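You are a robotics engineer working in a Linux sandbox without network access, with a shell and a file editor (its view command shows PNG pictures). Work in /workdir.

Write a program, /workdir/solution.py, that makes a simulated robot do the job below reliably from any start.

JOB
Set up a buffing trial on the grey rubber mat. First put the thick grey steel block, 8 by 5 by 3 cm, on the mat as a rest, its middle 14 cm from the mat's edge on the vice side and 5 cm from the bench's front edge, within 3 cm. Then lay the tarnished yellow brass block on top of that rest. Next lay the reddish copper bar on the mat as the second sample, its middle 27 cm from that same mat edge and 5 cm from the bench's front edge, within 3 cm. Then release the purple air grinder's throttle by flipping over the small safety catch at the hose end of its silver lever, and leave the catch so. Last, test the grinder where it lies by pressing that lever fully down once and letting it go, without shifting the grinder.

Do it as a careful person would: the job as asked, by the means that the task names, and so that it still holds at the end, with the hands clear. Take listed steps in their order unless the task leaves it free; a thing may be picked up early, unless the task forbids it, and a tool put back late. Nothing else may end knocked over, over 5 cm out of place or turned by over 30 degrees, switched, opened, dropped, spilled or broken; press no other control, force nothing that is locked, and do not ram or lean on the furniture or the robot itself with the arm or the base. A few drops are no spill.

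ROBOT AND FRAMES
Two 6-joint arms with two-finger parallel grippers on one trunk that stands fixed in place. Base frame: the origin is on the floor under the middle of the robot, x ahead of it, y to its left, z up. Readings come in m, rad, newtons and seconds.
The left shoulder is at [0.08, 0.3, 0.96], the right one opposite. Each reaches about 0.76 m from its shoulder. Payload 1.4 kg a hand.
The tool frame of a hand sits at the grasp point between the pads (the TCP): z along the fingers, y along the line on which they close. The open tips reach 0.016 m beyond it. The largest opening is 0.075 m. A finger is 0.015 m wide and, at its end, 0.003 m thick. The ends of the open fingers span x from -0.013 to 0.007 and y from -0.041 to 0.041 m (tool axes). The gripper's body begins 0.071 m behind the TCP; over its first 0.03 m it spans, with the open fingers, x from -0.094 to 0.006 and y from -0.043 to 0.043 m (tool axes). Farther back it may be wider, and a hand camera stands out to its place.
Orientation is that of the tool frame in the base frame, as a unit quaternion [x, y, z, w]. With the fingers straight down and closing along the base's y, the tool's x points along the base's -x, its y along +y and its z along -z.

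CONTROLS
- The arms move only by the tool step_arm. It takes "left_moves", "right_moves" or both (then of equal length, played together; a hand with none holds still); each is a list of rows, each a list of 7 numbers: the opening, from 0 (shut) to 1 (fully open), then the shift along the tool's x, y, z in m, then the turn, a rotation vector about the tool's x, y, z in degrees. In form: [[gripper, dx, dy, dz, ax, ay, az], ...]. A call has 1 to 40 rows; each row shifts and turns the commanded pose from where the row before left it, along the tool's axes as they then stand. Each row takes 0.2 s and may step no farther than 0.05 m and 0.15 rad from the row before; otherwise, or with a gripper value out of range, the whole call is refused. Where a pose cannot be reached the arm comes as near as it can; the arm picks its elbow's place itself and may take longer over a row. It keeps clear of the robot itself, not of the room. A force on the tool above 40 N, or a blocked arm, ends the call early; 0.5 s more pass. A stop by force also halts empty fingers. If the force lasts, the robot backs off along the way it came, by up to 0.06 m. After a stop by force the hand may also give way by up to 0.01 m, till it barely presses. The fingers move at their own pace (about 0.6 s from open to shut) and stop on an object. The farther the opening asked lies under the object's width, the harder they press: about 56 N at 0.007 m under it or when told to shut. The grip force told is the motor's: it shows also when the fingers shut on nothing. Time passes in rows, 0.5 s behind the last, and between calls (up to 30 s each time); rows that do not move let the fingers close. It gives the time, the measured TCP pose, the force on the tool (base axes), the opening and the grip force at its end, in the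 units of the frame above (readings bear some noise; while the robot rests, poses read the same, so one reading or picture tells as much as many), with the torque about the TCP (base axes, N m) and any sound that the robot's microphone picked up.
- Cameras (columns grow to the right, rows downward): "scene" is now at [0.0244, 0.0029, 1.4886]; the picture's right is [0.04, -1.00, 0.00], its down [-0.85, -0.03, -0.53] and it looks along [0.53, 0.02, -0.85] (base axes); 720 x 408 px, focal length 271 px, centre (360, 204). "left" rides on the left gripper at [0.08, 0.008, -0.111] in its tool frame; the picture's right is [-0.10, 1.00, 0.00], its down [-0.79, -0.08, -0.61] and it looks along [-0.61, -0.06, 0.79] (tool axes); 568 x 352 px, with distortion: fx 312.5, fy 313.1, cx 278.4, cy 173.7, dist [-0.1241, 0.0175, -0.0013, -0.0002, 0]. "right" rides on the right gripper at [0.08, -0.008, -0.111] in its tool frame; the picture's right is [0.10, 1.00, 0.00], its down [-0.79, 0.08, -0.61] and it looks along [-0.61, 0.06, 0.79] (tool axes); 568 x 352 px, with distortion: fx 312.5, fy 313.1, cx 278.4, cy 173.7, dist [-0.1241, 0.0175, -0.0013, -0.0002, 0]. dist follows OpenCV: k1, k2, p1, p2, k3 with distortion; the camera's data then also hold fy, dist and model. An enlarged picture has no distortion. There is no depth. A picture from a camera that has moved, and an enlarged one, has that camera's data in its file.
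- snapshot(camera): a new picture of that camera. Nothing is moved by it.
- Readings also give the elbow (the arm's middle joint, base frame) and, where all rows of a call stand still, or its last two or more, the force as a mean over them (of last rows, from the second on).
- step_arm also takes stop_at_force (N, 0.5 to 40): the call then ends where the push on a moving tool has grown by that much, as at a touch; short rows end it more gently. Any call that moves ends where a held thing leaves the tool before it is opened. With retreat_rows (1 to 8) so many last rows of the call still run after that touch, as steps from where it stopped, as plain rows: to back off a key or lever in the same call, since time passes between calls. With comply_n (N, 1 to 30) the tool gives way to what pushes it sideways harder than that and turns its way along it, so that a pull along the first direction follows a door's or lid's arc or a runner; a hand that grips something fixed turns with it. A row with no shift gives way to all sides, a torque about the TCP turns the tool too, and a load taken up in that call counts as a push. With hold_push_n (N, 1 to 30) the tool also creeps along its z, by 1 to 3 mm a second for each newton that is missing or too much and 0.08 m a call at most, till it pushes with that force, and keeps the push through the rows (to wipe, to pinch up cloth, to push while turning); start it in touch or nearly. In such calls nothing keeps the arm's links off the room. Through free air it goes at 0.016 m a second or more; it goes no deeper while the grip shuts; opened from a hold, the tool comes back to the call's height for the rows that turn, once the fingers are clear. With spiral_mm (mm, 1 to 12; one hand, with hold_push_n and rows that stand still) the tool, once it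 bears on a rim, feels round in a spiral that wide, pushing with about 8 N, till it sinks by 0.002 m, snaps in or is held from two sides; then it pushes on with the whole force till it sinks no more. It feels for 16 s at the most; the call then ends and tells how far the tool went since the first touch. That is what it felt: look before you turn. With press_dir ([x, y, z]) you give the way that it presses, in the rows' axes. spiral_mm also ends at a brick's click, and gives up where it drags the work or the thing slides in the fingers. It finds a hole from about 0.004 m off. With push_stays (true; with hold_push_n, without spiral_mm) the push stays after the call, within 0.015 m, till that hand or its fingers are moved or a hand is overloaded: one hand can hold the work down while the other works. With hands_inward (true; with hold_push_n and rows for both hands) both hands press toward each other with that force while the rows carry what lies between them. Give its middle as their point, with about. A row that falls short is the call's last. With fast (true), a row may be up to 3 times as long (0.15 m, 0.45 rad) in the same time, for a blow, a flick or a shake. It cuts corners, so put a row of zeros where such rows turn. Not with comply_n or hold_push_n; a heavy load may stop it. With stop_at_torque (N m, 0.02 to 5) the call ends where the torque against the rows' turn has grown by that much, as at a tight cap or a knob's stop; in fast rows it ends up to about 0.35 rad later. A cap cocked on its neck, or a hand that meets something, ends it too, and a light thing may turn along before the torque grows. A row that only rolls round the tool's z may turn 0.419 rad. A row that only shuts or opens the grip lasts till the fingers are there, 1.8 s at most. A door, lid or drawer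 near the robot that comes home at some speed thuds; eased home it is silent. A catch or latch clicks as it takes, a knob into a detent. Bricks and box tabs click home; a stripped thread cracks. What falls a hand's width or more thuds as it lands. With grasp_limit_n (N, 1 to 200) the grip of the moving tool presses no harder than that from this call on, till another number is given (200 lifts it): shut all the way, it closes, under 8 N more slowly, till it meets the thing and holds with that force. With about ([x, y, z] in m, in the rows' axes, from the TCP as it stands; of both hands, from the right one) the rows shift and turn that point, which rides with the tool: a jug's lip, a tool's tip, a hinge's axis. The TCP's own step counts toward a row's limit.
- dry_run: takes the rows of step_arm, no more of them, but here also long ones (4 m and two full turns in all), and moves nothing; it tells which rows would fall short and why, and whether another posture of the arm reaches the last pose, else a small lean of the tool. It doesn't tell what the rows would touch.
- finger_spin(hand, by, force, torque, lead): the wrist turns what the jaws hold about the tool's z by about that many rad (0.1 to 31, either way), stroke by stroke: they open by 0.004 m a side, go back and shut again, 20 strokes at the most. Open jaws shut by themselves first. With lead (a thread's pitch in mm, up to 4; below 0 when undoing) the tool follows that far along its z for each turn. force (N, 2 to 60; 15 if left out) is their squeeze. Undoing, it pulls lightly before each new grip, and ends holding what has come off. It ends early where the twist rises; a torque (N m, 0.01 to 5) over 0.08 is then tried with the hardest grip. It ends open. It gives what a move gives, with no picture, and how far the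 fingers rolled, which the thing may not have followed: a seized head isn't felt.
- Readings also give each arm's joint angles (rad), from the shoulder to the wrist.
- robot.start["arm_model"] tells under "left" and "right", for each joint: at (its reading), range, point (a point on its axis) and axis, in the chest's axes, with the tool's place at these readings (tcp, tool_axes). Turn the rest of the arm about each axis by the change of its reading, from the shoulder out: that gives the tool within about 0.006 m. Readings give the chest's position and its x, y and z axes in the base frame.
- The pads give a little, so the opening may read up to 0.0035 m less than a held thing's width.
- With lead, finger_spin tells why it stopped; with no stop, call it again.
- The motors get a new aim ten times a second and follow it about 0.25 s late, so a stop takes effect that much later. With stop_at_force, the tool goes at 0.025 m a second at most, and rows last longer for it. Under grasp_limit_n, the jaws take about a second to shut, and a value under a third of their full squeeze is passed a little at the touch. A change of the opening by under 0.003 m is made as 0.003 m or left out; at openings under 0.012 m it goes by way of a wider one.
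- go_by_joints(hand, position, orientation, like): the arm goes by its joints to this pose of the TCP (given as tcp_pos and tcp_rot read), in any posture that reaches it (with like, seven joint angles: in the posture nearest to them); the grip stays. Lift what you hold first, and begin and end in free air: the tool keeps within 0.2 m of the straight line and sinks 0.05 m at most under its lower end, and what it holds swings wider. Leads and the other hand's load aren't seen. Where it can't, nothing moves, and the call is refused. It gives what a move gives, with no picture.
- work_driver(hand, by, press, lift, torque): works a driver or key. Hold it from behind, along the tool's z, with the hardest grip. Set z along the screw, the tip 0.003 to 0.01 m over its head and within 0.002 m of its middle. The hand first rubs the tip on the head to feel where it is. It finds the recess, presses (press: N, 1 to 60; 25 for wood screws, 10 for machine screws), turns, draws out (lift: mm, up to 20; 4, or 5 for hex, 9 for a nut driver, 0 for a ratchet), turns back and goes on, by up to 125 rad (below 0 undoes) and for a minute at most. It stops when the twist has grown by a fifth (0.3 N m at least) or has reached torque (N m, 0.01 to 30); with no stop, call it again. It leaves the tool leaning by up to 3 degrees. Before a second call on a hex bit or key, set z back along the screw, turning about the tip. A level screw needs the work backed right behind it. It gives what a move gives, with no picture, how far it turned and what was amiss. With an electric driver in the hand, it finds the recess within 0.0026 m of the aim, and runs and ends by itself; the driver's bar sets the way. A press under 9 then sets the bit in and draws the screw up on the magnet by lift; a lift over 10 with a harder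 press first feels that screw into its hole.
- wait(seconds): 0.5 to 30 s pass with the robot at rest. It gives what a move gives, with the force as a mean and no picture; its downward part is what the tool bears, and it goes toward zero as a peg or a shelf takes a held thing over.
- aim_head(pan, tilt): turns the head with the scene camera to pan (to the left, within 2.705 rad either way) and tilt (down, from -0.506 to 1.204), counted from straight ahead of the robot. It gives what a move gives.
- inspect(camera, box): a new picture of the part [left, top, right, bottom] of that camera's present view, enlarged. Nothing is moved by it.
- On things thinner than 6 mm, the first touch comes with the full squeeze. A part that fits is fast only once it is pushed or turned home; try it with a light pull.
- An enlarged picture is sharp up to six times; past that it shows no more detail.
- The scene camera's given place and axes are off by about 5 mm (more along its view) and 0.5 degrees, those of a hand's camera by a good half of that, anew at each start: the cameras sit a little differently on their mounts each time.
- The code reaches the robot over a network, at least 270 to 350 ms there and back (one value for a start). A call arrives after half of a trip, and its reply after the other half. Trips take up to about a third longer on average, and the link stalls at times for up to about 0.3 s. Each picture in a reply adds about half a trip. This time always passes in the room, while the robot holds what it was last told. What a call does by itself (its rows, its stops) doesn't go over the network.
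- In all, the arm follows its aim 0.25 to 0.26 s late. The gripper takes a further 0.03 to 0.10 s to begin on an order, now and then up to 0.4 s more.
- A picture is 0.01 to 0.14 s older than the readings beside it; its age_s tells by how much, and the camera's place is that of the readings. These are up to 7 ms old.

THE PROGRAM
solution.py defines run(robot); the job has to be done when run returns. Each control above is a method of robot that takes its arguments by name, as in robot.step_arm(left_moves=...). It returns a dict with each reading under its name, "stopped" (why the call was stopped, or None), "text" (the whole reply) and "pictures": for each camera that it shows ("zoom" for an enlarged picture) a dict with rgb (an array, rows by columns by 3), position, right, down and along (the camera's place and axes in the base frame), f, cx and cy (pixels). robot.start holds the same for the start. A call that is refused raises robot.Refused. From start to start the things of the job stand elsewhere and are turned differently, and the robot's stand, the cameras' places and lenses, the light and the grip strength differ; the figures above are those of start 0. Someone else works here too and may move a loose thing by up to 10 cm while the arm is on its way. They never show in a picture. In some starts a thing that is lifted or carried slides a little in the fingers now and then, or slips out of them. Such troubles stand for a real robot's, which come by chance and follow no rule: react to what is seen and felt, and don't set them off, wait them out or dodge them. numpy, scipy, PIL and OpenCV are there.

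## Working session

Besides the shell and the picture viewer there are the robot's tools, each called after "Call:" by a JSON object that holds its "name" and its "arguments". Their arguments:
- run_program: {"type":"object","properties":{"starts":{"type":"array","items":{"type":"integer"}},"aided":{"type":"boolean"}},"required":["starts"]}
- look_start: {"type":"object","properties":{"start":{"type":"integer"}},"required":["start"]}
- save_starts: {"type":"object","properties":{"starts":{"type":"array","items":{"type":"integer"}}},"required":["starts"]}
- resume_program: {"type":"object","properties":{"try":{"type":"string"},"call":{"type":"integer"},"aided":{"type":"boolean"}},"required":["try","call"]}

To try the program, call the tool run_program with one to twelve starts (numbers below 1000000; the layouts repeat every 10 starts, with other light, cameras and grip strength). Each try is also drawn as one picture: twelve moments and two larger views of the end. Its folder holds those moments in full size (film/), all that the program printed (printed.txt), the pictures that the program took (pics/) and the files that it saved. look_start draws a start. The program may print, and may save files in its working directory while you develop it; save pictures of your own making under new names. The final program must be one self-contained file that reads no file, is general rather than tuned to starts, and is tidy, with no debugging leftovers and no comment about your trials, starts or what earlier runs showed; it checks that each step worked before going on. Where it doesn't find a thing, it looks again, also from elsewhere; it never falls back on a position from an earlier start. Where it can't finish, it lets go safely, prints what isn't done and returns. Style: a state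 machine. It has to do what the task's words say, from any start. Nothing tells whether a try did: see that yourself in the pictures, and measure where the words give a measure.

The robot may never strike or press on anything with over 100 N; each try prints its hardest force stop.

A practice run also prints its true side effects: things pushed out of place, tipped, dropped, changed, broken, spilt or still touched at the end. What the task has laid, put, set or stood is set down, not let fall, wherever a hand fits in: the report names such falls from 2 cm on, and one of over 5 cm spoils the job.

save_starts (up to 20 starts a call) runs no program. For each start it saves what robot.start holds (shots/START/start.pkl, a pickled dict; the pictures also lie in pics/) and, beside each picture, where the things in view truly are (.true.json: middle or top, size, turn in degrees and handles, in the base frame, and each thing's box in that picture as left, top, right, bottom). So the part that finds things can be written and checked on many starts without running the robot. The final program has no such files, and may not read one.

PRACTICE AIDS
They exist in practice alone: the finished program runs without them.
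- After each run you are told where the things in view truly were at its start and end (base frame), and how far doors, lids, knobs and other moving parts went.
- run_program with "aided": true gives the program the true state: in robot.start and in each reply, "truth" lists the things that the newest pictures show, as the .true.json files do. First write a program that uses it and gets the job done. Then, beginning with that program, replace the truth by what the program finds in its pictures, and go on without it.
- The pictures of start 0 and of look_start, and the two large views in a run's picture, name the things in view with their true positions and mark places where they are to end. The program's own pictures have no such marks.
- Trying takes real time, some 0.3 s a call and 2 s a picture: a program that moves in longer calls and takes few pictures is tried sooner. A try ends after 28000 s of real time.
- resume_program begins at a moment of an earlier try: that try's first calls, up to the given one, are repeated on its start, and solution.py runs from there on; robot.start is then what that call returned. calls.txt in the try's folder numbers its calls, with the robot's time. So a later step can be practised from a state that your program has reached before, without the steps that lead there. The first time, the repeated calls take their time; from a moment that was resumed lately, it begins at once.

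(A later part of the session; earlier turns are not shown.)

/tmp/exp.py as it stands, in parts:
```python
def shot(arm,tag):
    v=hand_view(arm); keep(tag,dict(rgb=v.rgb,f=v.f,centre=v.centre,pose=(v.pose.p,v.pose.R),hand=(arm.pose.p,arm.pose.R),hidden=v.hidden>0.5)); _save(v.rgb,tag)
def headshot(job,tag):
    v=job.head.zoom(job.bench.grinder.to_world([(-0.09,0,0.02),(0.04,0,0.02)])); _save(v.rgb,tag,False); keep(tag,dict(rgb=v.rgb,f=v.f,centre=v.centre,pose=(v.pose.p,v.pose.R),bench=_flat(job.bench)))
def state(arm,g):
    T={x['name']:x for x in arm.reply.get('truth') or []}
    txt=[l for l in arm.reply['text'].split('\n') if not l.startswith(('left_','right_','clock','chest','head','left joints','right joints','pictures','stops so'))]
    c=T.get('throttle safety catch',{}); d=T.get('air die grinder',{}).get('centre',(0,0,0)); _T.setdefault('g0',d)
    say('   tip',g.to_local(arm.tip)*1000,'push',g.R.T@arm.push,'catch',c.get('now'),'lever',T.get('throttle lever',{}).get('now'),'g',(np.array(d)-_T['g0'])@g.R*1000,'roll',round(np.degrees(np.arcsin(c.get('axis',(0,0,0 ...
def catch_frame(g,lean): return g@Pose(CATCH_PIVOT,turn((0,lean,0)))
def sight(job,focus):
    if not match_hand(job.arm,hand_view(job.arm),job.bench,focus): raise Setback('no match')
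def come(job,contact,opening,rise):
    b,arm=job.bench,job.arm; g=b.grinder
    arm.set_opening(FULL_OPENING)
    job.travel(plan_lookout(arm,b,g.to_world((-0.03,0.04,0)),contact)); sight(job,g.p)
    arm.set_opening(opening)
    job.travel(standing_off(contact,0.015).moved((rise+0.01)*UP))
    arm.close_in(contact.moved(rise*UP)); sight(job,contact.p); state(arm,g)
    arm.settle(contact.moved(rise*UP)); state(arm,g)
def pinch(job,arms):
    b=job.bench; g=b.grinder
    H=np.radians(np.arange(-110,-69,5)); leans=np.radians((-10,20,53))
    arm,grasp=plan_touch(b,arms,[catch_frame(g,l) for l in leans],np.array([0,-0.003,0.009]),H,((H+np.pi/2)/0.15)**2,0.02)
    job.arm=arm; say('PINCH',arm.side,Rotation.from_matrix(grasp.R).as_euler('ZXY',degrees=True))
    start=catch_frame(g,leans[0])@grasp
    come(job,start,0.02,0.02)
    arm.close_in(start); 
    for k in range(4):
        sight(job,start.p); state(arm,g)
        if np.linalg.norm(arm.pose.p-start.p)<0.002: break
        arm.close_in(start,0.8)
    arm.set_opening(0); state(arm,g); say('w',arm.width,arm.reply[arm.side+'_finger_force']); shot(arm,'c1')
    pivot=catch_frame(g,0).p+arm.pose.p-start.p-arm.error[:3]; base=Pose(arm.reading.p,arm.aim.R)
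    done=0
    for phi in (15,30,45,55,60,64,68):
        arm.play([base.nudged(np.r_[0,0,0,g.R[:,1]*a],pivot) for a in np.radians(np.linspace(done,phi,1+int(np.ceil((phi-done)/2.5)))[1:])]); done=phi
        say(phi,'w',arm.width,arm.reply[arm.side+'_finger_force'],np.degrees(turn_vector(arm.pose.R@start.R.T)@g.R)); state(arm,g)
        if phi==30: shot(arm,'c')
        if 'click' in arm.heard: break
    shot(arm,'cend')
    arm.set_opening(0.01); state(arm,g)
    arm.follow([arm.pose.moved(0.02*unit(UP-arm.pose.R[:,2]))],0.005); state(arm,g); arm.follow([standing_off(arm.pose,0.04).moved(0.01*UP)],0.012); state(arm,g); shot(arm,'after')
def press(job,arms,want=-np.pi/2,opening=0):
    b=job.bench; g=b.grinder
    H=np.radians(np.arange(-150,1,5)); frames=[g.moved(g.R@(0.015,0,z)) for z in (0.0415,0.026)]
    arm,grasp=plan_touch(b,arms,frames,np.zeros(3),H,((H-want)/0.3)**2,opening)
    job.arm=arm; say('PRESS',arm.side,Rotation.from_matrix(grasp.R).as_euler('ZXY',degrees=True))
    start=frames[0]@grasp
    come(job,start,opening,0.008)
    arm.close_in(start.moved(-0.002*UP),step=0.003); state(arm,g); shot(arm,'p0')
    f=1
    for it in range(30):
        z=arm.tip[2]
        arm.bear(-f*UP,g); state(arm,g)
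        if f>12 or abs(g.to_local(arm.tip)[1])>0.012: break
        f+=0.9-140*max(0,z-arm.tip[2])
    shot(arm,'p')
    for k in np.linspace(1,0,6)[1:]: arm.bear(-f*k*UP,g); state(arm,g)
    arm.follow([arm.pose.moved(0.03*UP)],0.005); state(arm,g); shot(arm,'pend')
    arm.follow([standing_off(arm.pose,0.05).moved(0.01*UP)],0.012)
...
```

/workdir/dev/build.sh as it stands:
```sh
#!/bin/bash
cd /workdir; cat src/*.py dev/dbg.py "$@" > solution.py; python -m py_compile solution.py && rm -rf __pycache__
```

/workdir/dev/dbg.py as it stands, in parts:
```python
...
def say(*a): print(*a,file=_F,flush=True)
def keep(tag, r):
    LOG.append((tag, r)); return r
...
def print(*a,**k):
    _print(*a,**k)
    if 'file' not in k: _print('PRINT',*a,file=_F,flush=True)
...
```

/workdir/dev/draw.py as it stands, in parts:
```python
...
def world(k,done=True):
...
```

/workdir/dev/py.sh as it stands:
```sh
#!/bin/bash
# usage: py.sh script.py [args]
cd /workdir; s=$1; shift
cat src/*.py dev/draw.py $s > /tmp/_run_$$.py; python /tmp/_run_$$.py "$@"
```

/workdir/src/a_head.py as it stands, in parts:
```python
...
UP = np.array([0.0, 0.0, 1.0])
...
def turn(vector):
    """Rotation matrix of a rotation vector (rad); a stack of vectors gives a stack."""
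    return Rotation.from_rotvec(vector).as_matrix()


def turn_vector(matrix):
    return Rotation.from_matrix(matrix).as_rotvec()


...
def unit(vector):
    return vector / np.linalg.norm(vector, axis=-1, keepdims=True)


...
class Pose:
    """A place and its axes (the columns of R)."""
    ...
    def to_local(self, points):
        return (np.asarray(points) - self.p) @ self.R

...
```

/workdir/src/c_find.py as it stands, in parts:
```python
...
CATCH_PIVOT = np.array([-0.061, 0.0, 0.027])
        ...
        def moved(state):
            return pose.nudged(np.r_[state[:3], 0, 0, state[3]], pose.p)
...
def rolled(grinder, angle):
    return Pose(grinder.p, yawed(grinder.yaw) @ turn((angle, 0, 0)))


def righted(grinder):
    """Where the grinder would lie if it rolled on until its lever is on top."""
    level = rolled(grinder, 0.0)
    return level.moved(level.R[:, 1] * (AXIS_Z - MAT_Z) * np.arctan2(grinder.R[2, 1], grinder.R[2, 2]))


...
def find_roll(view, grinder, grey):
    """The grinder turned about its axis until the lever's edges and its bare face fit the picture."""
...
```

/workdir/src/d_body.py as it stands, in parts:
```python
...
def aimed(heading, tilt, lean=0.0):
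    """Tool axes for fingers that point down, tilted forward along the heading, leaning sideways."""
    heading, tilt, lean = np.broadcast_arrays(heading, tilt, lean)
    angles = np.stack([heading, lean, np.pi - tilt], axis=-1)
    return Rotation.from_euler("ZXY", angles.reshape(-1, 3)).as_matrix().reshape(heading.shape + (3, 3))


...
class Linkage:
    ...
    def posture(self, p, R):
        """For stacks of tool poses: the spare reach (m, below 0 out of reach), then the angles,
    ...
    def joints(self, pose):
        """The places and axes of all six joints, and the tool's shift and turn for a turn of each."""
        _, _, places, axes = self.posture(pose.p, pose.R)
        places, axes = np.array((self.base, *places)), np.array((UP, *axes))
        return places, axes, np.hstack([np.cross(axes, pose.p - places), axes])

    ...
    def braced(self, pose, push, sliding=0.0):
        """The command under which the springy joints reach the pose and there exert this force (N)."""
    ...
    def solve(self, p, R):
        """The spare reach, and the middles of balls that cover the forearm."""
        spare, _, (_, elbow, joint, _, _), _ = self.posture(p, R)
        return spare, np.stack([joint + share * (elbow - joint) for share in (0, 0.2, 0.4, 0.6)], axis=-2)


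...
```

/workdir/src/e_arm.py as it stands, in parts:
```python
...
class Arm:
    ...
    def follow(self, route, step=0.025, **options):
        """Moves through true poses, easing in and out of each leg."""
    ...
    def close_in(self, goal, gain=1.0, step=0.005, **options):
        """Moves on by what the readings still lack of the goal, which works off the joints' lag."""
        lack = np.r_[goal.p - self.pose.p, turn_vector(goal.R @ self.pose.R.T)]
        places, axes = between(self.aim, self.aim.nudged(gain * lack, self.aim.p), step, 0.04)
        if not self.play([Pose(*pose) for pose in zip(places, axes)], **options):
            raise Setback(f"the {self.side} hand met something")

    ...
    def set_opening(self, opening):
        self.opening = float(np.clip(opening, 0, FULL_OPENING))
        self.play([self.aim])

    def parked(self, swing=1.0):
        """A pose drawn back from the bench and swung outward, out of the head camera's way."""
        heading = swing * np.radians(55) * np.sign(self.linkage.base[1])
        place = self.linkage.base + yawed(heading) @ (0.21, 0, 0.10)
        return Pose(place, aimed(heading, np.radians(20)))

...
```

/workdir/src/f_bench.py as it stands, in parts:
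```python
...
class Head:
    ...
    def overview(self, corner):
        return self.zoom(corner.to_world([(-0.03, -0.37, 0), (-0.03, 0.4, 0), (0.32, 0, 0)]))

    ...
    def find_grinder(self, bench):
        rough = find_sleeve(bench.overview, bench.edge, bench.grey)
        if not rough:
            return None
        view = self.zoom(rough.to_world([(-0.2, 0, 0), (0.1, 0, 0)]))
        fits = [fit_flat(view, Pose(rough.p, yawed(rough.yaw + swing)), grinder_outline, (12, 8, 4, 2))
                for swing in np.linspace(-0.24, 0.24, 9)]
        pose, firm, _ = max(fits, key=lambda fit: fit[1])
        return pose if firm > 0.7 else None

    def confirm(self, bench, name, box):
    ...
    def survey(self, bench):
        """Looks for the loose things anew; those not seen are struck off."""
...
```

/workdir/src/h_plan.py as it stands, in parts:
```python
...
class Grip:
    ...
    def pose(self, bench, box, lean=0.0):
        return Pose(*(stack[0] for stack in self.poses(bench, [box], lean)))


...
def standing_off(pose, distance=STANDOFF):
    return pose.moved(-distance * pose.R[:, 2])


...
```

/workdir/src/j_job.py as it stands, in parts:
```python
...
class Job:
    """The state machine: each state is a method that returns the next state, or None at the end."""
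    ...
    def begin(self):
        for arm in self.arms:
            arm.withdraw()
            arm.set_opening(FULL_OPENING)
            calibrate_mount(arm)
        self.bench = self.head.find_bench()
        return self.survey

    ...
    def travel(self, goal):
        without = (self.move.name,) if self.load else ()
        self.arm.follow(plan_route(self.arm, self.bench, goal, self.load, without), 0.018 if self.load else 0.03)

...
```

View /tmp/a.png

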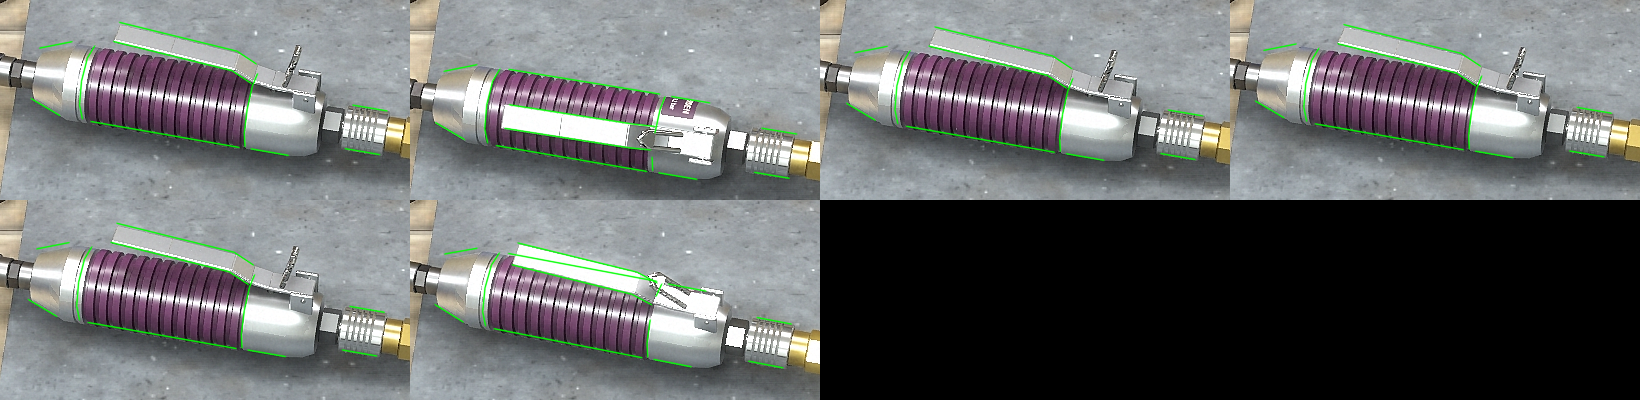

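```bash
cd /workdir && python - <<'EOF'
s=open('/tmp/lib.py').read()
s=s.replace("def catch_frame(g,lean): return g@Pose(CATCH_PIVOT,turn((0,lean,0)))\n","")
s=s.replace("[(-0.09,0,0.02),(0.04,0,0.02)]","[(-0.2,0,0),(0.1,0,0)]")
s=s.replace("def pinch(job,arms):","def pinch(job,arms,lean=-14,stops=(15,30,45,55,60,64,68)):").replace("np.radians((-10,20,53))","np.radians((lean+4,20,53))").replace("for phi in (15,30,45,55,60,64,68):","for phi in stops:")
s=s.replace("""    arm.set_opening(0.01); state(arm,g)
    arm.follow([arm.pose.moved(0.02*unit(UP-arm.pose.R[:,2]))],0.005); state(arm,g); arm.follow([standing_off(arm.pose,0.04).moved(0.01*UP)],0.012); state(arm,g); shot(arm,'after')""",
"""    arm.set_opening(0.012); state(arm,g)
    out=catch_frame(g,leans[0]+np.radians(done)).R[:,2]
    arm.close_in(arm.pose.moved(0.024*out),step=0.003); state(arm,g); arm.close_in(arm.pose.moved(0.02*UP)); state(arm,g); arm.follow([standing_off(arm.pose,0.04).moved(0.01*UP)],0.012); state(arm,g); shot(arm,'after')""")
s=s.replace("""    start=frames[0]@grasp
    come(job,start,opening,0.008)
""","""    start=frames[0]@grasp
    come(job,start,opening,0.008); sight(job,start.p); g=righted(g)
""").replace("if f>12 or","if f>9 or")
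s+='''def relook(job,tag):
    b=job.bench; g=b.grinder
    job.travel(job.arm.parked()); job.arm.matched=False
    b.overview=job.head.overview(b.mat); g2=job.head.find_grinder(b); say('MOVED',rolled(g,0).to_local(g2.p)*1000,np.degrees(g2.yaw-g.yaw),'roll',np.degrees(np.arctan2(g2.R[2,1],g2.R[2,2]))); b.grinder=g2
    headshot(job,tag)
'''
open('/tmp/lib.py','w').write(s)
p='src/f_bench.py'; s=open(p).read()
s=s.replace("        return pose if firm > 0.7 else None\n","        return find_roll(view, pose, bench.grey) if firm > 0.7 else None\n")
open(p,'w').write(s)
EOF
cat /tmp/lib.py - > /tmp/exp.py <<'EOF'
def experiment(robot):
    job=Job(robot); job.begin(); job.head.survey(job.bench); b=job.bench; g=b.grinder
    headshot(job,'upright')
    a=15+int(abs(b.edge.p[1])*1e4)%25
    pinch(job,job.arms,-14,(a/2,a)); relook(job,'half')
    now=[x for x in job.head.robot.snapshot(camera='scene')['truth'] if x['name']=='throttle safety catch']; now=now[0]['now'] if now else a+4; keep('lean',now); say('LEAN',now)
    if now<55: pinch(job,job.arms,now-14,np.r_[(55-now)/2,np.arange(55,70,4)-now]); relook(job,'flipped')
    press(job,job.arms,-0.4)
    relook(job,'end')
EOF
dev/build.sh /tmp/exp.py
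```

```text
(no output)
```

Call:
{"name": "run_program", "arguments": {"starts": [2,5], "aided": true}}

```text
start 2: the program ran to its end; ended at 210 s after 119 calls; force stops 0; side effects: none; picture: runs/019_start2/film.png
truly, at the start (base frame, m): rough steel block middle [0.511, 0.207, 0.895], turned -173.0 degrees; rubber bench mat top [0.525, -0.16, 0.888], turned -90.0 degrees; tarnished brass block middle [0.606, 0.208, 0.89], turned -180.0 degrees; tarnished copper bar middle [0.568, 0.281, 0.888], turned 0.0 degrees; throttle lever middle [0.601, 0.001, 0.942], turned to -0.0 degrees (shut 0.0, open 10.0); vice jaw middle [0.418, 0.438, 0.955], slid to -0.0004 (shut -0.036, open 0.07); vice handle middle [0.324, 0.438, 0.933], turned to -39.4 degrees (shut 0.0, open 360.0); vice tommy bar middle [0.321, 0.48, 0.882], slid to -0.0 (shut 0.0, open 0.132); air hose coupler middle [0.58, -0.097, 0.908], turned -12.0 degrees; fine buffing disc middle [0.635, 0.157, 0.909], turned -12.0 degrees; grinder spindle middle [0.631, 0.136, 0.909], turned to 0.0 degrees (shut 0.0, open 360.0); rubber bench mat middle [0.681, -0.244, 0.884], turned -91.0 degrees; coupler locking sleeve middle [0.584, -0.076, 0.908], slid to -0.0 (shut 0.0, open 0.005); lamp power switch middle [0.429, 0.0, 0.767], turned to 14.0 degrees (shut -14.0, open 14.0); air die grinder middle [0.602, 0.007, 0.912], turned -12.0 degrees; stainless rag can middle [0.75, 0.34, 0.971], turned -90.0 degrees
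truly, at the end (base frame, m): rough steel block middle [0.511, 0.207, 0.895], turned -173.0 degrees; rubber bench mat top [0.525, -0.16, 0.888], turned -90.0 degrees; tarnished brass block middle [0.606, 0.208, 0.89], turned -180.0 degrees; tarnished copper bar middle [0.568, 0.281, 0.888], turned 0.0 degrees; throttle safety catch middle [0.596, -0.024, 0.944], turned to 64.8 degrees (shut 0.0, open 65.0); throttle lever middle [0.602, 0.001, 0.943], turned to -0.0 degrees (shut 0.0, open 10.0); vice handle middle [0.324, 0.438, 0.933], turned to -39.4 degrees (shut 0.0, open 360.0); vice tommy bar middle [0.321, 0.48, 0.882], slid to -0.0 (shut 0.0, open 0.132); aluminium workpiece middle [0.43, 0.435, 1.023], turned -90.0 degrees; vice jaw middle [0.418, 0.438, 0.955], slid to -0.0004 (shut -0.036, open 0.07)
truly, parts that move: throttle lever turns from 0 (shut) to 10 (open) degrees: -0 at the start, -0 to 8.6 on the way, -0 at the end; vice jaw slides from -36 (shut) to 70 (open) mm: -0.4 at the start, -0.4 to -0.4 on the way, -0.4 at the end; vice handle turns from 0 (shut) to 360 (open) degrees: -39.4 at the start, -39.4 to -39.4 on the way, -39.4 at the end; vice tommy bar slides from 0 (shut) to 132 (open) mm: -0 at the start, -0 to -0 on the way, -0 at the end; grinder spindle turns from 0 (shut) to 360 (open) degrees: 0 at the start, 0 to 22086 on the way, 22086 at the end; coupler locking sleeve slides from 0 (shut) to 5 (open) mm: -0 at the start, -0 to -0 on the way, -0 at the end; lamp power switch turns from -14 (shut) to 14 (open) degrees: 14 at the start, 14 to 14 on the way, 14 at the end; throttle safety catch turns from 0 (shut) to 65 (open) degrees: -0 at the start, -0 to 64.8 on the way, 64.8 at the end

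start 5: the program ran to its end; ended at 205 s after 122 calls; force stops 0; side effects: none; picture: runs/019_start5/film.png
truly, at the start (base frame, m): rough steel block middle [0.54, 0.121, 0.895], turned -142.0 degrees; rubber bench mat top [0.575, -0.26, 0.888], turned -90.0 degrees; tarnished brass block middle [0.645, 0.107, 0.89], turned -25.0 degrees; tarnished copper bar middle [0.578, 0.218, 0.888], turned 0.0 degrees; throttle safety catch middle [0.643, -0.137, 0.948], turned to -0.0 degrees (shut 0.0, open 65.0); throttle lever middle [0.651, -0.099, 0.942], turned to -0.0 degrees (shut 0.0, open 10.0); vice handle middle [0.374, 0.338, 0.933], turned to -39.4 degrees (shut 0.0, open 360.0); vice tommy bar middle [0.371, 0.38, 0.882], slid to -0.0 (shut 0.0, open 0.132); lamp power switch middle [0.479, -0.1, 0.767], turned to 14.0 degrees (shut -14.0, open 14.0); air hose coupler middle [0.63, -0.197, 0.908], turned -12.0 degrees; coupler locking sleeve middle [0.634, -0.176, 0.908], slid to -0.0 (shut 0.0, open 0.005); vice jaw middle [0.468, 0.338, 0.955], slid to -0.0004 (shut -0.036, open 0.07); aluminium workpiece middle [0.48, 0.335, 1.023], turned -90.0 degrees; rubber bench mat middle [0.731, -0.344, 0.884], turned -91.0 degrees; air die grinder middle [0.652, -0.093, 0.912], turned -12.0 degrees; grinder spindle middle [0.681, 0.036, 0.909], turned to 0.0 degrees (shut 0.0, open 360.0)
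truly, at the end (base frame, m): rough steel block middle [0.54, 0.121, 0.895], turned -142.0 degrees; rubber bench mat top [0.575, -0.26, 0.888], turned -90.0 degrees; tarnished brass block middle [0.645, 0.107, 0.89], turned -25.0 degrees; tarnished copper bar middle [0.578, 0.218, 0.888], turned 0.0 degrees; throttle safety catch middle [0.649, -0.125, 0.944], turned to 65.0 degrees (shut 0.0, open 65.0); throttle lever middle [0.654, -0.1, 0.943], turned to -0.0 degrees (shut 0.0, open 10.0); vice handle middle [0.374, 0.338, 0.933], turned to -39.4 degrees (shut 0.0, open 360.0); vice tommy bar middle [0.371, 0.38, 0.882], slid to -0.0 (shut 0.0, open 0.132); aluminium workpiece middle [0.48, 0.335, 1.023], turned -90.0 degrees; vice jaw middle [0.468, 0.338, 0.955], slid to -0.0004 (shut -0.036, open 0.07)
truly, parts that move: throttle safety catch turns from 0 (shut) to 65 (open) degrees: -0 at the start, -0 to 65 on the way, 65 at the end; throttle lever turns from 0 (shut) to 10 (open) degrees: -0 at the start, -0 to 0.9 on the way, -0 at the end; vice handle turns from 0 (shut) to 360 (open) degrees: -39.4 at the start, -39.4 to -39.4 on the way, -39.4 at the end; vice tommy bar slides from 0 (shut) to 132 (open) mm: -0 at the start, -0 to -0 on the way, -0 at the end; lamp power switch turns from -14 (shut) to 14 (open) degrees: 14 at the start, 14 to 14 on the way, 14 at the end; coupler locking sleeve slides from 0 (shut) to 5 (open) mm: -0 at the start, -0 to -0 on the way, -0 at the end; vice jaw slides from -36 (shut) to 70 (open) mm: -0.4 at the start, -0.4 to -0.4 on the way, -0.4 at the end; grinder spindle turns from 0 (shut) to 360 (open) degrees: 0 at the start, 0 to 0.1 on the way, 0 at the end
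```

```bash
cd /workdir && for k in 2 5; do grep -v "^ t" runs/019_start$k/log.txt | grep -v "^MOUNT\|^SURVEY" | sed 's/push \[0. 0. 0.\] //' | cut -c1-170; done
```

```text
PINCH left [-90.   0. 127.]
MATCH d05 True firm 0.91 err [-3.6  4.2 -3.9][-1.   1.6 -0.2] 1.7s
MATCH d06 True firm 0.93 err [-6.4  4.2 -5.3][-0.2  1.1 -0.6] 1.0s
   tip [-62.3  -1.1  60.4] catch -0.0 lever -0.0 g [0. 0. 0.] roll 0
   tip [-63.1  -4.2  54.9] catch -0.0 lever -0.0 g [0. 0. 0.] roll 0
MATCH d07 True firm 0.95 err [-5.9  5.3 -6. ][-0.4  1.  -0.8] 1.1s
   tip [-59.8  -2.8  32.6] catch -0.0 lever -0.0 g [0. 0. 0.] roll 0
MATCH d08 True firm 0.95 err [-4.7  7.3 -5.5][-0.5  0.8 -0.8] 1.1s
   tip [-59.6  -2.8  34.7] catch -0.0 lever -0.0 g [0. 0. 0.] roll 0
MATCH d09 True firm 0.96 err [-4.4  7.3 -5.2][-0.4  0.7 -0.8] 1.0s
   tip [-62.1  -3.9  38.9] catch -0.0 lever -0.0 g [0. 0. 0.] roll 0
MATCH d10 True firm 0.96 err [-4.4  7.3 -5.2][-0.5  0.7 -0.8] 2.1s
   tip [-63.8  -3.2  38.6] catch -0.0 lever -0.0 g [0. 0. 0.] roll 0
   tip [-62.2  -2.8  35.7] catch 3.6 lever -0.0 g [ 0. -0.  1.] roll 0
w 0.0025 49.8
8.5 w 0.0025 50.0 [-0.3  7.8  0.6]
   tip [-59.   -3.7  35.4] catch 11.7 lever -0.0 g [ 0. -0.  1.] roll -1
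17 w 0.0025 50.2 [ 0.1 16.4  0.7]
   tip [-57.   -5.   35.5] catch 20.4 lever -0.0 g [ 0. -0.  1.] roll 0
   tip [-57.6  -4.8  34.5] catch 20.6 lever -0.0 g [ 0. -0.  1.] roll 0
   tip [-55.9  -3.1  57.7] catch 20.6 lever -0.0 g [ 0. -0.  1.] roll 0
   tip [-55.2  -4.6  79.7] catch 20.6 lever -0.0 g [ 0. -0.  1.] roll 0
   tip [-52.3  27.6 109.9] catch 20.6 lever -0.0 g [ 0. -0.  1.] roll 0
MOVED [ 0.3 -0.5  0. ] 0.13252892275991615 roll -1.25
LEAN 20.6
PINCH left [-90.   0. 131.]
MATCH d15 True firm 0.91 err [-3.7  5.  -4.5][-1.1  1.4 -0.3] 2.1s
MATCH d16 True firm 0.95 err [-7.7  4.4 -4.2][-0.2  0.8 -0.7] 2.0s
   tip [-60.8   0.8  56.2] catch 20.6 lever -0.0 g [ 0. -0.  1.] roll 0
   tip [-60.6  -3.7  55.4] catch 20.6 lever -0.0 g [ 0. -0.  1.] roll 0
MATCH d17 True firm 0.94 err [-8.2  4.8 -4.9][-0.4  0.5 -0.5] 1.4s
   tip [-57.7  -1.7  34.1] catch 20.6 lever -0.0 g [ 0. -0.  1.] roll 0
MATCH d18 True firm 0.95 err [-7.8  5.3 -3.9][-0.4  0.3 -0.5] 1.5s
   tip [-59.9  -3.4  41.9] catch 20.6 lever -0.0 g [ 0. -0.  1.] roll 0
MATCH d19 True firm 0.94 err [-8.2  5.3 -3.8][-0.5  0.1 -0.5] 1.8s
   tip [-59.   -2.9  34.2] catch 20.6 lever -0.0 g [ 0. -0.  1.] roll 0
   tip [-59.   -2.9  34.5] catch 25.5 lever -0.0 g [-0.7 -1.2  1. ] roll 0
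w 0.0025 50.2
17.2 w 0.0025 50.0 [-0.1 16.9  0.3]
   tip [-57.2  -4.2  33.4] catch 41.8 lever -0.0 g [-0.7 -1.2  1. ] roll 1
34.4 w 0.0025 50.1 [ 0.2 34.1  0.2]
   tip [-55.6  -4.1  31.1] catch 58.8 lever -0.0 g [ 0. -0.  1.] roll 1
38.4 w 0.0025 49.7 [ 0.4 37.9  0.1]
   tip [-55.6  -3.4  29.5] catch 62.7 lever -0.0 g [ 0. -0.  1.] roll 1 heard: click
   tip [-58.1  -3.8  32.6] catch 64.2 lever -0.0 g [ 0. -0.  1.] roll 1
   tip [-35.3  -4.7  44. ] catch 64.3 lever -0.0 g [-0.2  1.   1. ] roll 0
   tip [-34.4  -5.9  65.7] catch 64.3 lever -0.0 g [-0.2  1.   1. ] roll 0
   tip [-14.7  21.9  91.9] catch 64.3 lever -0.0 g [-0.2  1.   1. ] roll 0
MOVED [0.  0.4 0. ] -1.6003924895525543 roll -1.5000000000000002
PRESS right [-25.  -0. 125.]
MATCH d24 True firm 0.94 err [-7.2  2.7 -4.4][-2.3  0.2 -2. ] 1.5s
MATCH d25 True firm 0.89 err [-7.5  3.3 -5.7][-1.8  0.8 -2.1] 2.6s
   tip [16.8 -1.4 51.1] catch 64.3 lever -0.0 g [-0.3  0.9  1. ] roll 0
   tip [15.3  0.  50.6] catch 64.3 lever -0.0 g [-0.3  0.9  1. ] roll 0
MATCH d26 True firm 0.90 err [-8.9  3.8 -7.4][-1.7  0.8 -2.7] 2.8s
   tip [16.1 -0.9 43.5] catch 64.3 lever -0.0 g [-0.3  1.   1. ] roll 0
   tip [15.5  0.9 43.9] push [ 0.  0. -1.] catch 64.4 lever -0.0 g [-0.3  1.   1. ] roll 0
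   tip [14.4  0.8 43.9] push [ 0.   0.  -1.9] catch 64.4 lever -0.0 g [0. 0. 1.] roll 1
   tip [14.7 -3.  42.7] push [ 0.   0.  -2.8] catch 64.4 lever 1.1 g [ 0.3 -1.   1. ] roll 3
   tip [13.7  1.  43.6] push [ 0.   0.  -3.5] catch 64.5 lever 0.6 g [ 0.3 -1.   1. ] roll 3
   tip [10.7  1.7 42.8] push [ 0.   0.  -4.4] catch 64.5 lever 1.3 g [0. 0. 1.] roll 1
   tip [ 7.8  1.1 40.2] push [ 0.   0.  -5.2] catch 64.5 lever 2.9 g [0. 0. 1.] roll 1
   tip [ 5.6 -1.  38.7] push [ 0.   0.  -5.8] catch 64.6 lever 3.7 g [0. 0. 1.] roll 1
   tip [ 4.2  0.8 36.5] push [ 0.   0.  -6.4] catch 64.6 lever 4.9 g [0. 0. 1.] roll 1
   tip [ 3.1 -0.1 35.4] push [ 0.  0. -7.] catch 64.6 lever 6.0 g [0. 0. 1.] roll 1
   tip [ 1.9  0.2 34.2] push [ 0.   0.  -7.8] catch 64.6 lever 6.9 g [0. 0. 1.] roll 1 heard: click
   tip [ 0.7  0.3 32.8] push [ 0.   0.  -8.5] catch 64.7 lever 7.8 g [0. 0. 1.] roll 1
   tip [-1.   0.5 31.9] push [ 0.   0.  -9.2] catch 64.7 lever 8.6 g [0. 0. 1.] roll 1
   tip [-2.1 -2.5 35. ] push [ 0.   0.  -7.4] catch 64.7 lever 6.1 g [0. 0. 1.] roll 2
   tip [-3.5 -1.7 38.2] push [ 0.   0.  -5.5] catch 64.7 lever 3.3 g [0. 0. 1.] roll 2
   tip [-4.4 -0.3 42.2] push [ 0.   0.  -3.7] catch 64.8 lever 0.3 g [0. 0. 1.] roll 2
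   tip [-5.5  2.6 42.5] push [ 0.   0.  -1.8] catch 64.8 lever -0.0 g [0. 0. 1.] roll 2
   tip [-5.6 -0.1 45.3] catch 64.8 lever -0.0 g [0. 0. 1.] roll 2
   tip [-5.9 -0.9 76.1] catch 64.8 lever -0.0 g [0. 0. 1.] roll 2
MOVED [-0.1 -0.7 -0. ] 0.02960083845365905 roll 0.7500000000000001
PINCH right [-90.   0. 113.]
MATCH d05 True firm 0.95 err [-1.8  2.3 -5.7][-2.1  1.2  0.7] 1.7s
MATCH d06 True firm 0.94 err [ 2.6  8.3 -9.4][-2.2  1.1  0.9] 1.0s
   tip [-54.4  -4.5  56.9] catch -0.0 lever -0.0 g [0. 0. 0.] roll 0
   tip [-62.7  -1.1  52.7] catch -0.0 lever -0.0 g [0. 0. 1.] roll 0
MATCH d07 True firm 0.98 err [  6.2   7.8 -10.3][-1.8  0.9  1.6] 1.2s
   tip [-61.9  -7.9  37.2] catch -0.0 lever -0.0 g [0. 0. 1.] roll 0
MATCH d08 True firm 0.95 err [  6.9   5.  -10.1][-1.9  0.6  2.1] 1.3s
   tip [-66.6  -5.2  32.8] catch -0.0 lever -0.0 g [0. 0. 0.] roll 0
MATCH d09 True firm 0.98 err [  7.4   4.8 -10.9][-2.1  0.7  2. ] 1.1s
   tip [-63.6  -5.3  38.4] catch -0.0 lever -0.0 g [0. 0. 0.] roll 0
MATCH d10 True firm 0.98 err [  7.6   4.6 -11. ][-2.   0.9  2. ] 1.2s
   tip [-61.7  -5.   39.3] catch -0.0 lever -0.0 g [0. 0. 0.] roll 0
   tip [-60.6  -2.4  36.2] catch 4.2 lever -0.0 g [0. 0. 1.] roll 0
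w 0.0024 51.8
15.0 w 0.0024 50.8 [ 0.  14.9 -0.1]
   tip [-57.9  -1.8  34.3] catch 18.8 lever -0.0 g [0. 0. 1.] roll 0
30 w 0.0024 51.1 [-0.5 29.8  0.1]
   tip [-55.5  -1.1  32.6] catch 33.9 lever -0.0 g [0. 0. 1.] roll -1
   tip [-56.4  -1.5  33. ] catch 33.9 lever -0.0 g [0. 0. 1.] roll -1
   tip [-47.6  -1.6  56.3] catch 33.9 lever -0.0 g [0. 0. 1.] roll -1
   tip [-48.2  -2.3  79.2] catch 33.9 lever -0.0 g [0. 0. 1.] roll -1
   tip [-42.3  35.5 102.5] catch 33.9 lever -0.0 g [0. 0. 1.] roll -1
MOVED [ 0.1 -0.1  0. ] -0.20514757781782786 roll 0.0
LEAN 33.9
PINCH right [-90.   0. 115.]
MATCH d16 True firm 0.95 err [-0.8  2.8 -4.9][-2.2  1.5  0.7] 2.1s
MATCH d17 True firm 0.96 err [ 3.1  6.7 -7.8][-2.2  1.4  0.9] 1.4s
   tip [-53.6  -6.5  55.1] catch 33.9 lever -0.0 g [0. 0. 1.] roll -1
   tip [-58.8  -3.   57.3] catch 33.9 lever -0.0 g [0. 0. 1.] roll -1
MATCH d18 True firm 0.96 err [ 4.1  4.4 -7.4][-2.9  1.5  1. ] 1.3s
   tip [-57.7  -5.9  35.5] catch 33.9 lever -0.0 g [0. 0. 1.] roll -1
MATCH d19 True firm 0.96 err [ 4.4  3.7 -8.5][-3.1  1.5  1.1] 2.0s
   tip [-58.   -5.2  35.6] catch 33.9 lever -0.0 g [-0.2  1.   1. ] roll -1
MATCH d20 True firm 0.96 err [ 5.4  3.5 -8.8][-3.2  1.4  1.2] 1.1s
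   tip [-57.5  -4.7  34.8] catch 33.9 lever -0.0 g [-0.2  1.   1. ] roll -2
   tip [-57.4  -4.5  34.9] catch 37.1 lever -0.0 g [-0.2  1.   1. ] roll -2
w 0.0022 50.7
10.55 w 0.0022 51.3 [-0.2 10.2 -0.1]
   tip [-56.4  -3.9  32.8] catch 47.4 lever -0.0 g [-0.2  1.   1. ] roll -3
21.1 w 0.0022 50.9 [-0.5 20.6  0. ]
   tip [-55.5  -4.4  31.6] catch 57.9 lever -0.0 g [0. 0. 1.] roll -3
25.1 w 0.0022 51.3 [-0.6 24.7  0.1]
   tip [-55.1  -4.6  30.7] catch 62.1 lever -0.0 g [-1.  -0.2  1. ] roll -3
29.1 w 0.0022 50.6 [-0.8 28.4 -0.3]
   tip [-54.6  -6.   30.2] catch 65.0 lever -0.0 g [-0.8 -1.2  1. ] roll -2 heard: click
   tip [-58.1  -6.8  34. ] catch 65.0 lever -0.0 g [-0.8 -1.2  1. ] roll -2
   tip [-33.5  -5.1  46.8] catch 65.0 lever -0.0 g [-0.8 -1.2  1. ] roll -3
   tip [-33.9  -4.4  65. ] catch 65.0 lever -0.0 g [-0.8 -1.2  1. ] roll -3
   tip [-21.6  33.1  85.5] catch 65.0 lever -0.0 g [-0.8 -1.2  1. ] roll -3
MOVED [-0.1 -0.6  0. ] 1.8749872589546275 roll -3.0000000000000004
PRESS right [-30.   0. 125.]
MATCH d25 True firm 0.95 err [ 2.7  0.7 -3.9][-0.8  2.7  1.3] 2.7s
MATCH d26 True firm 0.92 err [  3.7   4.6 -10.6][-1.   2.8  1.3] 2.3s
   tip [15.9 -2.1 44.3] catch 65.0 lever -0.0 g [-0.8 -1.2  0.9] roll -2
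   tip [14.9  0.8 49. ] catch 65.0 lever -0.0 g [-0.8 -1.2  0.9] roll -2
MATCH d27 True firm 0.93 err [  2.5   4.  -11.1][-1.1  2.7  1.2] 1.8s
   tip [16.4  0.4 44.3] catch 65.0 lever -0.0 g [-0.6 -2.1  1. ] roll 0
   tip [17.8  1.8 43.9] push [ 0.  0. -1.] catch 65.0 lever -0.0 g [-0.6 -2.1  1. ] roll 0
   tip [18.7  0.6 43.9] push [ 0.   0.  -1.8] catch 65.0 lever -0.0 g [-0.6 -2.1  1. ] roll 0
   tip [19.2 -1.1 43.9] push [ 0.   0.  -2.7] catch 65.0 lever -0.0 g [-0.5 -3.1  1. ] roll 3
   tip [19.2 -2.9 44.2] push [ 0.   0.  -3.6] catch 65.0 lever -0.0 g [-0.5 -3.1  1. ] roll 3
   tip [17.4  0.3 45. ] push [ 0.   0.  -4.5] catch 65.0 lever -0.0 g [-0.6 -2.1  1. ] roll 2
   tip [15.7  1.2 44.5] push [ 0.   0.  -5.4] catch 65.0 lever -0.0 g [-0.6 -2.1  1. ] roll 2
   tip [12.9  2.6 43.8] push [ 0.   0.  -6.3] catch 65.0 lever 0.0 g [-0.8 -1.2  1. ] roll -1
   tip [ 9.6  1.2 43.2] push [ 0.   0.  -7.1] catch 65.0 lever -0.0 g [-0.6 -2.1  1. ] roll -1
   tip [ 5.1 -0.7 42.6] push [ 0.   0.  -7.9] catch 65.0 lever 0.7 g [-0.6 -2.1  1. ] roll 1
   tip [ 1.5 -2.  41.9] push [ 0.   0.  -8.7] catch 65.0 lever 0.6 g [-0.6 -2.1  1. ] roll 2
   tip [-1.5 -0.7 41.1] push [ 0.   0.  -9.5] catch 65.0 lever 0.9 g [-0.5 -3.1  1. ] roll 2
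   tip [-3.2 -0.2 42.6] push [ 0.   0.  -7.6] catch 65.0 lever -0.0 g [-0.6 -2.1  1. ] roll 2
   tip [-4.6  3.4 41.7] push [ 0.   0.  -5.7] catch 65.0 lever -0.0 g [-0.8 -1.2  1. ] roll -1
   tip [-7.1 -1.4 40.8] push [ 0.   0.  -3.8] catch 65.0 lever -0.0 g [-0.6 -2.1  1. ] roll 2
   tip [-8.3 -2.2 41.9] push [ 0.   0.  -1.9] catch 65.0 lever -0.0 g [-0.6 -2.1  1. ] roll 2
   tip [-8.4  0.5 42.8] catch 65.0 lever -0.0 g [-0.6 -2.1  1. ] roll 2
   tip [-9.1 -0.8 70.8] catch 65.0 lever -0.0 g [-0.6 -2.1  1. ] roll 2
MOVED [ 0.1 -1.5  0. ] 0.02569930770114851 roll 2.25
```

```bash
cd /workdir && grep -h -B2 "blocked" runs/*/log.txt | cut -c1-260; grep "^ t" runs/018_start2/log.txt | tail -3 | cut -c1-330; grep "^ t" runs/019_start5/log.txt | tail -12 | cut -c1-200;  grep -h "heard" runs/019*/log.txt | grep "^ t" | cut -c1-250
```

```text
 t 50.9 l close_in<experiment n3 p[610.6  76.8 947.5] lag[0.6 0.6 8.3][-0.3 -0.6 -0. ] F[ 5.6 -2.3  2. ] w0.0  
   tip [47.3 -4.  25.7] push [0. 0. 0.] F [-0.9 -6.   2. ] [('throttle safet', -0.0), ('throttle lever', -0.0), ('air die grinde', [0.602, 0.007, 0.912])]
 t 54.9 l experiment<run n10 p[618.2  71.  947.8] lag[ 8.2 -5.2  8.6][-1.5 -2.6 -0.3] F[0.3 0.2 1.6] w0.0 stopped in row 10 (left hand): the arm was blocked (hand on something outside); the commanded pose is now the measured one stops so far: 1 
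--
 t107.7 r experiment<run n2 p[ 520.6 -153.5  900.1] lag[-3.8 -1.8 -5.4][-0.7  1.1 -0.1] F[ 0.1 -0.2 15.2] w0.0  
f16 t107.7 p[-3.8 -1.8 -5.4] lag[75.8 23.3 81.5][  5.9 -20.5  -1.3] dq[0. 0. 0. 2. 1. 0. 2.] F[ 0.1 -0.2 15.2]
 t109.4 r experiment<run n2 p[ 529.1 -153.   910. ] lag[ 4.7 -1.3  4.5][-0.1 -2.  -0.7] F[-0.3  0.3  1.1] w0.0 stopped in row 2 (right hand): the arm was blocked (hand on something outside); the commanded pose is now the measured one stops so far: 1 
f18 t109.4 p[ 4.7 -1.3  4.5] lag[0. 0. 0.][0. 0. 0.] dq[  0.  -9.   0.   3. -50.  15.   0.] F[-0.3  0.3  1.1] stopped in row 2 (right hand): the arm was blocked (hand on something outside); the commanded pose is now the measured one
--
hp5 t117.6 p[-2.2 -0.2 -0.8] lag[0.1 0.4 6.2][ 0.6 -1.5  0. ] dq[  0.   0.   0.  37. -96.   0.   0.] F[0.9 1.3 5.1]
hp10 t120.5 p[-1.8  1.2 -2.4] lag[0.5 1.8 4.6][ 3.  -7.9 -0.1] dq[   4.  -35.    0.  138. -223.    7.    2.] F[2.7 0.  6.7]
hp15 t123.8 p[2.1 3.2 4.1] lag[ 4.4  3.8 11.1][  6.7 -17.5  -0.9] dq[   7.  -17.    0.  148. -306.   17.    9.] F[ 0.2 -0.5  0.7] stopped in row 10 (right hand): the arm was blocked (hand on something outside); the commanded pose is now the measured one
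--
 t130.4 l bear<press n2 p[592.8  44.1 940.1] lag[ 6.4 -1.5 -4.6][-0.5 -1.3  0.4] F[ 3.  -0.4  6.8] w0.0  
   tip [12.9 -0.9 18.8] push [ 0.   0.  -9.4] catch 64.6 lever -0.0 g [-0.4 17.5  0. ] roll -35
 t132.1 l bear<press n2 p[597.4  44.2 942.6] lag[13.5 -2.2  2.4][-1.3 -3.4  1. ] F[ 0.7 -0.3  0.7] w0.0 stopped in row 2 (left hand): the arm was blocked (hand on something outside); the commanded pose is now the measured one stops so far: 1 
 t129.2 l bear<press n2 p[593.   44.2 940.4] lag[ 6.1 -1.2 -3.9][-0.5 -1.2  0.4] F[ 4.6 -0.6  5.5] w0.0  
 t130.4 l bear<press n2 p[592.8  44.1 940.1] lag[ 6.4 -1.5 -4.6][-0.5 -1.3  0.4] F[ 3.  -0.4  6.8] w0.0  
 t132.1 l bear<press n2 p[597.4  44.2 942.6] lag[13.5 -2.2  2.4][-1.3 -3.4  1. ] F[ 0.7 -0.3  0.7] w0.0 stopped in row 2 (left hand): the arm was blocked (hand on something outside); the commanded pose is now the measured one stops so far: 1 
 t180.7 r bear<press n2 p[657.  -64.4 963.5] lag[-2.3 -3.8 -4.5][-0.3  0.9 -0.5] F[-8.2 -0.9  6.1] w0.0  
 t181.9 r bear<press n2 p[658.  -69.2 962.9] lag[-1.6 -5.1 -4.8][-0.5  0.8 -0.6] F[5.  1.5 7.9] w0.0  
 t183.1 r bear<press n2 p[658.6 -72.9 962.3] lag[ 0.1 -4.6 -5.3][-0.5  0.7 -0.7] F[5.5 0.4 9.9] w0.0  
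 t184.3 r bear<press n2 p[656.8 -75.5 961.5] lag[ 0.2 -4.  -5.8][-0.6  0.7 -0.5] F[5.6 0.6 9.9] w0.0  
 t186.2 r bear<press n2 p[656.  -77.2 962.9] lag[ 0.6 -2.7 -2.6][-0.4  0.3 -0.2] F[3.4 1.5 7.3] w0.0  
 t187.4 r bear<press n2 p[652.5 -78.  962.1] lag[-2.2 -1.7 -3.7][-0.4  1.   0.1] F[-6.  -2.1  4.3] w0.0  
 t188.6 r bear<press n2 p[656.7 -81.3 961.1] lag[ 0.3 -3.  -3. ][-0.2  0.8 -0.3] F[-10.   -2.4   2.5] w0.0  
 t189.8 r bear<press n2 p[657.1 -82.7 962.1] lag[ 2.4 -2.  -0. ][ 0.1 -0.1  0. ] F[7.  1.5 2.4] w0.0  
 t191.0 r bear<press n2 p[654.5 -82.3 963.1] lag[ 1.9 -0.3  1. ][ 0.  -0.1  0.1] F[6.  1.1 0.4] w0.0  
 t193.5 r follow<press n8 p[655.7 -83.2 991.1] lag[ 1.2 -0.9 -2. ][-0.1  0.1 -0. ] F[-10.6  -1.1  -3.5] w0.0  
 t196.1 r follow<press n6 p[ 628.4 -114.1 1027.3] lag[ 0.4  0.4 -1.2][-0.   0.3 -0.2] F[7.8 1.6 0.3] w0.0  
 t202.1 r follow<travel n22 p[ 180.4 -470.3 1059.5] lag[-0.1  1.8 -0.6][0.1 0.  0. ] F[-0.4  3.4 -4.2] w0.0  
 t127.9 l pinch<experiment n2 p[586.6 -15.6 946.7] lag[ 0.2 -1.9 -1.8][ 0.2  0.3 -0.1] F[ 0.1 -0.9  2.4] w2.5  heard: click 
 t186.0 r bear<press n2 p[596.1  24.6 954.7] lag[-0.9 -2.2 -5.3][-0.4  0.5 -0.3] F[4.9 3.3 7.4] w0.0  heard: click 
 t126.6 r pinch<experiment n2 p[ 647.3 -112.7  945.2] lag[ 1.3 -1.1 -1.9][ 0.9 -0.8 -0.8] F[-11.2  -9.6   0.1] w2.2  heard: click 
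```

```bash
cd /workdir && cat > /tmp/t6.py <<'EOF'
np.set_printoptions(precision=2)
b,arms=world(2,False)
def show(arm,p,R,f):
    P=Pose(np.array(p),R); c=arm.linkage.braced(P,np.array(f)*1.055); _,_,m=arm.linkage.joints(P)
    print(arm.side,f,'lag mm',round(np.linalg.norm(c.p-P.p)*1000),'deg',round(np.degrees(np.linalg.norm(turn_vector(c.R@P.R.T))),1),'dq',m[:,:3]@f*1.055/arm.linkage.STIFFNESS,'spare at command',arm.linkage.solve(c.p,c.R)[0].round(3),arm.linkage.posture(c.p,c.R)[1], c.p)
g=b.grinder
for f in(9.4,10.3): show(arms[0],(.593,.044,.940),aimed(g.yaw-np.pi/2,np.radians(47)),(0,0,-f))
for f in(9.2,15,20): show(arms[1],(.596,.024,.955),aimed(g.yaw-np.radians(25),np.radians(55)),(0,0,-f))
for f in(9.5,15,20): show(arms[1],(.657,-.075,.9615),aimed(g.yaw-np.radians(30),np.radians(55)),(0,0,-f))
print(arms[0].linkage.limits)
EOF
dev/py.sh /tmp/t6.py; grep -l "blocked" runs/*/log.txt; f=$(grep -l "blocked" runs/*/log.txt | head -1); grep -B12 blocked $f | cut -c1-200; tail -3 runs/018_start2/calls.txt | cut -c1-400
```

```text
left (0, 0, -9.4) lag mm 86 deg 14.9 dq [ 0.    0.07  0.05  0.14  0.02 -0.  ] spare at command 0.057 [0.81 1.19 0.6  1.76 0.19] [0.55 0.06 0.87]
left (0, 0, -10.3) lag mm 94 deg 16.3 dq [ 0.    0.08  0.05  0.15  0.02 -0.  ] spare at command 0.058 [0.82 1.19 0.61 1.76 0.19] [0.55 0.07 0.86]
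right (0, 0, -9.2) lag mm 94 deg 15.9 dq [0.   0.07 0.05 0.15 0.03 0.  ] spare at command 0.042 [0.9  1.06 0.55 1.91 0.28] [0.56 0.   0.87]
right (0, 0, -15) lag mm 150 deg 26.0 dq [0.   0.12 0.08 0.25 0.05 0.  ] spare at command 0.046 [0.95 1.09 0.65 1.89 0.28] [ 0.53 -0.02  0.83]
right (0, 0, -20) lag mm 196 deg 34.6 dq [0.   0.16 0.11 0.33 0.06 0.  ] spare at command 0.049 [0.99 1.12 0.73 1.88 0.28] [ 0.5  -0.04  0.79]
right (0, 0, -9.5) lag mm 95 deg 16.1 dq [0.   0.08 0.05 0.15 0.04 0.  ] spare at command 0.021 [1.02 0.81 0.71 1.99 0.35] [ 0.62 -0.09  0.88]
right (0, 0, -15) lag mm 147 deg 25.4 dq [0.   0.12 0.08 0.24 0.06 0.  ] spare at command 0.023 [1.07 0.84 0.79 1.97 0.35] [ 0.59 -0.1   0.83]
right (0, 0, -20) lag mm 192 deg 33.8 dq [0.   0.16 0.11 0.32 0.08 0.  ] spare at command 0.025 [1.11 0.87 0.87 1.95 0.35] [ 0.56 -0.11  0.8 ]
[[-1.54  2.06]
 [ 0.03  3.05]
 [-1.54  1.54]
 [ 0.03  3.11]
 [-2.06  2.06]]
runs/011_start2/log.txt
runs/012_start2/log.txt
runs/018_start2/log.txt
POSE left -20.0 44.0 0.06750880278978448
 t 35.7 l set_opening<come n1 p[ 181.4  470.8 1058.3] lag[ 1.  -1.  -1.6][-0.3  0.1 -0.3] F[-1.9 -1.  -2.2] w0.0  
 t 41.0 l follow<travel n18 p[ 547.7  117.7 1015.6] lag[-1.1  2.3  1.8][ 0.2 -0.3  0.6] F[-10.    2.4  -3.9] w0.0  
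MATCH d05 True firm 0.93 err [ 4.   8.  -1.7][-1.7  3.5 -2.8] 1.5s
 t 44.6 l follow<travel n3 p[574.5  98.6 987.6] lag[-3.4  2.2  1.8][ 0.1  0.3 -0.4] F[-10.5   4.   -3.1] w0.0  
MATCH d06 True firm 0.92 err [ 1.7 10.2 -0.9][-1.6  4.1 -3.6] 0.2s
GFIT [-2.7 -3.5 -1.9] -0.769351655132314 0.9351934563913736 1.0
 t 47.7 l close_in<come n8 p[595.4  84.8 964.2] lag[-3.3  2.1  1.7][ 0.3  0.4 -0.4] F[-4.8  2.4 -0.9] w0.0  
 t 49.4 l close_in<come n4 p[607.   76.3 950.8] lag[-3.1  1.1  2.6][ 0.   0.2 -0.1] F[-6.4  3.2 -1.6] w0.0  
   tip [46.  -0.4 29. ] push [0. 0. 0.] F [ 1.6  7.  -1.6] [('throttle safet', -0.0), ('throttle lever', -0.0), ('air die grinde', [0.602, 0.007, 0.912])]
 t 50.9 l close_in<experiment n3 p[610.6  76.8 947.5] lag[0.6 0.6 8.3][-0.3 -0.6 -0. ] F[ 5.6 -2.3  2. ] w0.0  
   tip [47.3 -4.  25.7] push [0. 0. 0.] F [-0.9 -6.   2. ] [('throttle safet', -0.0), ('throttle lever', -0.0), ('air die grinde', [0.602, 0.007, 0.912])]
 t 54.9 l experiment<run n10 p[618.2  71.  947.8] lag[ 8.2 -5.2  8.6][-1.5 -2.6 -0.3] F[0.3 0.2 1.6] w0.0 stopped in row 10 (left hand): the arm was blocked (hand on something outside); the commanded 
76 129.2 s step_arm
77 130.4 s step_arm
78 132.1 s step_arm
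```

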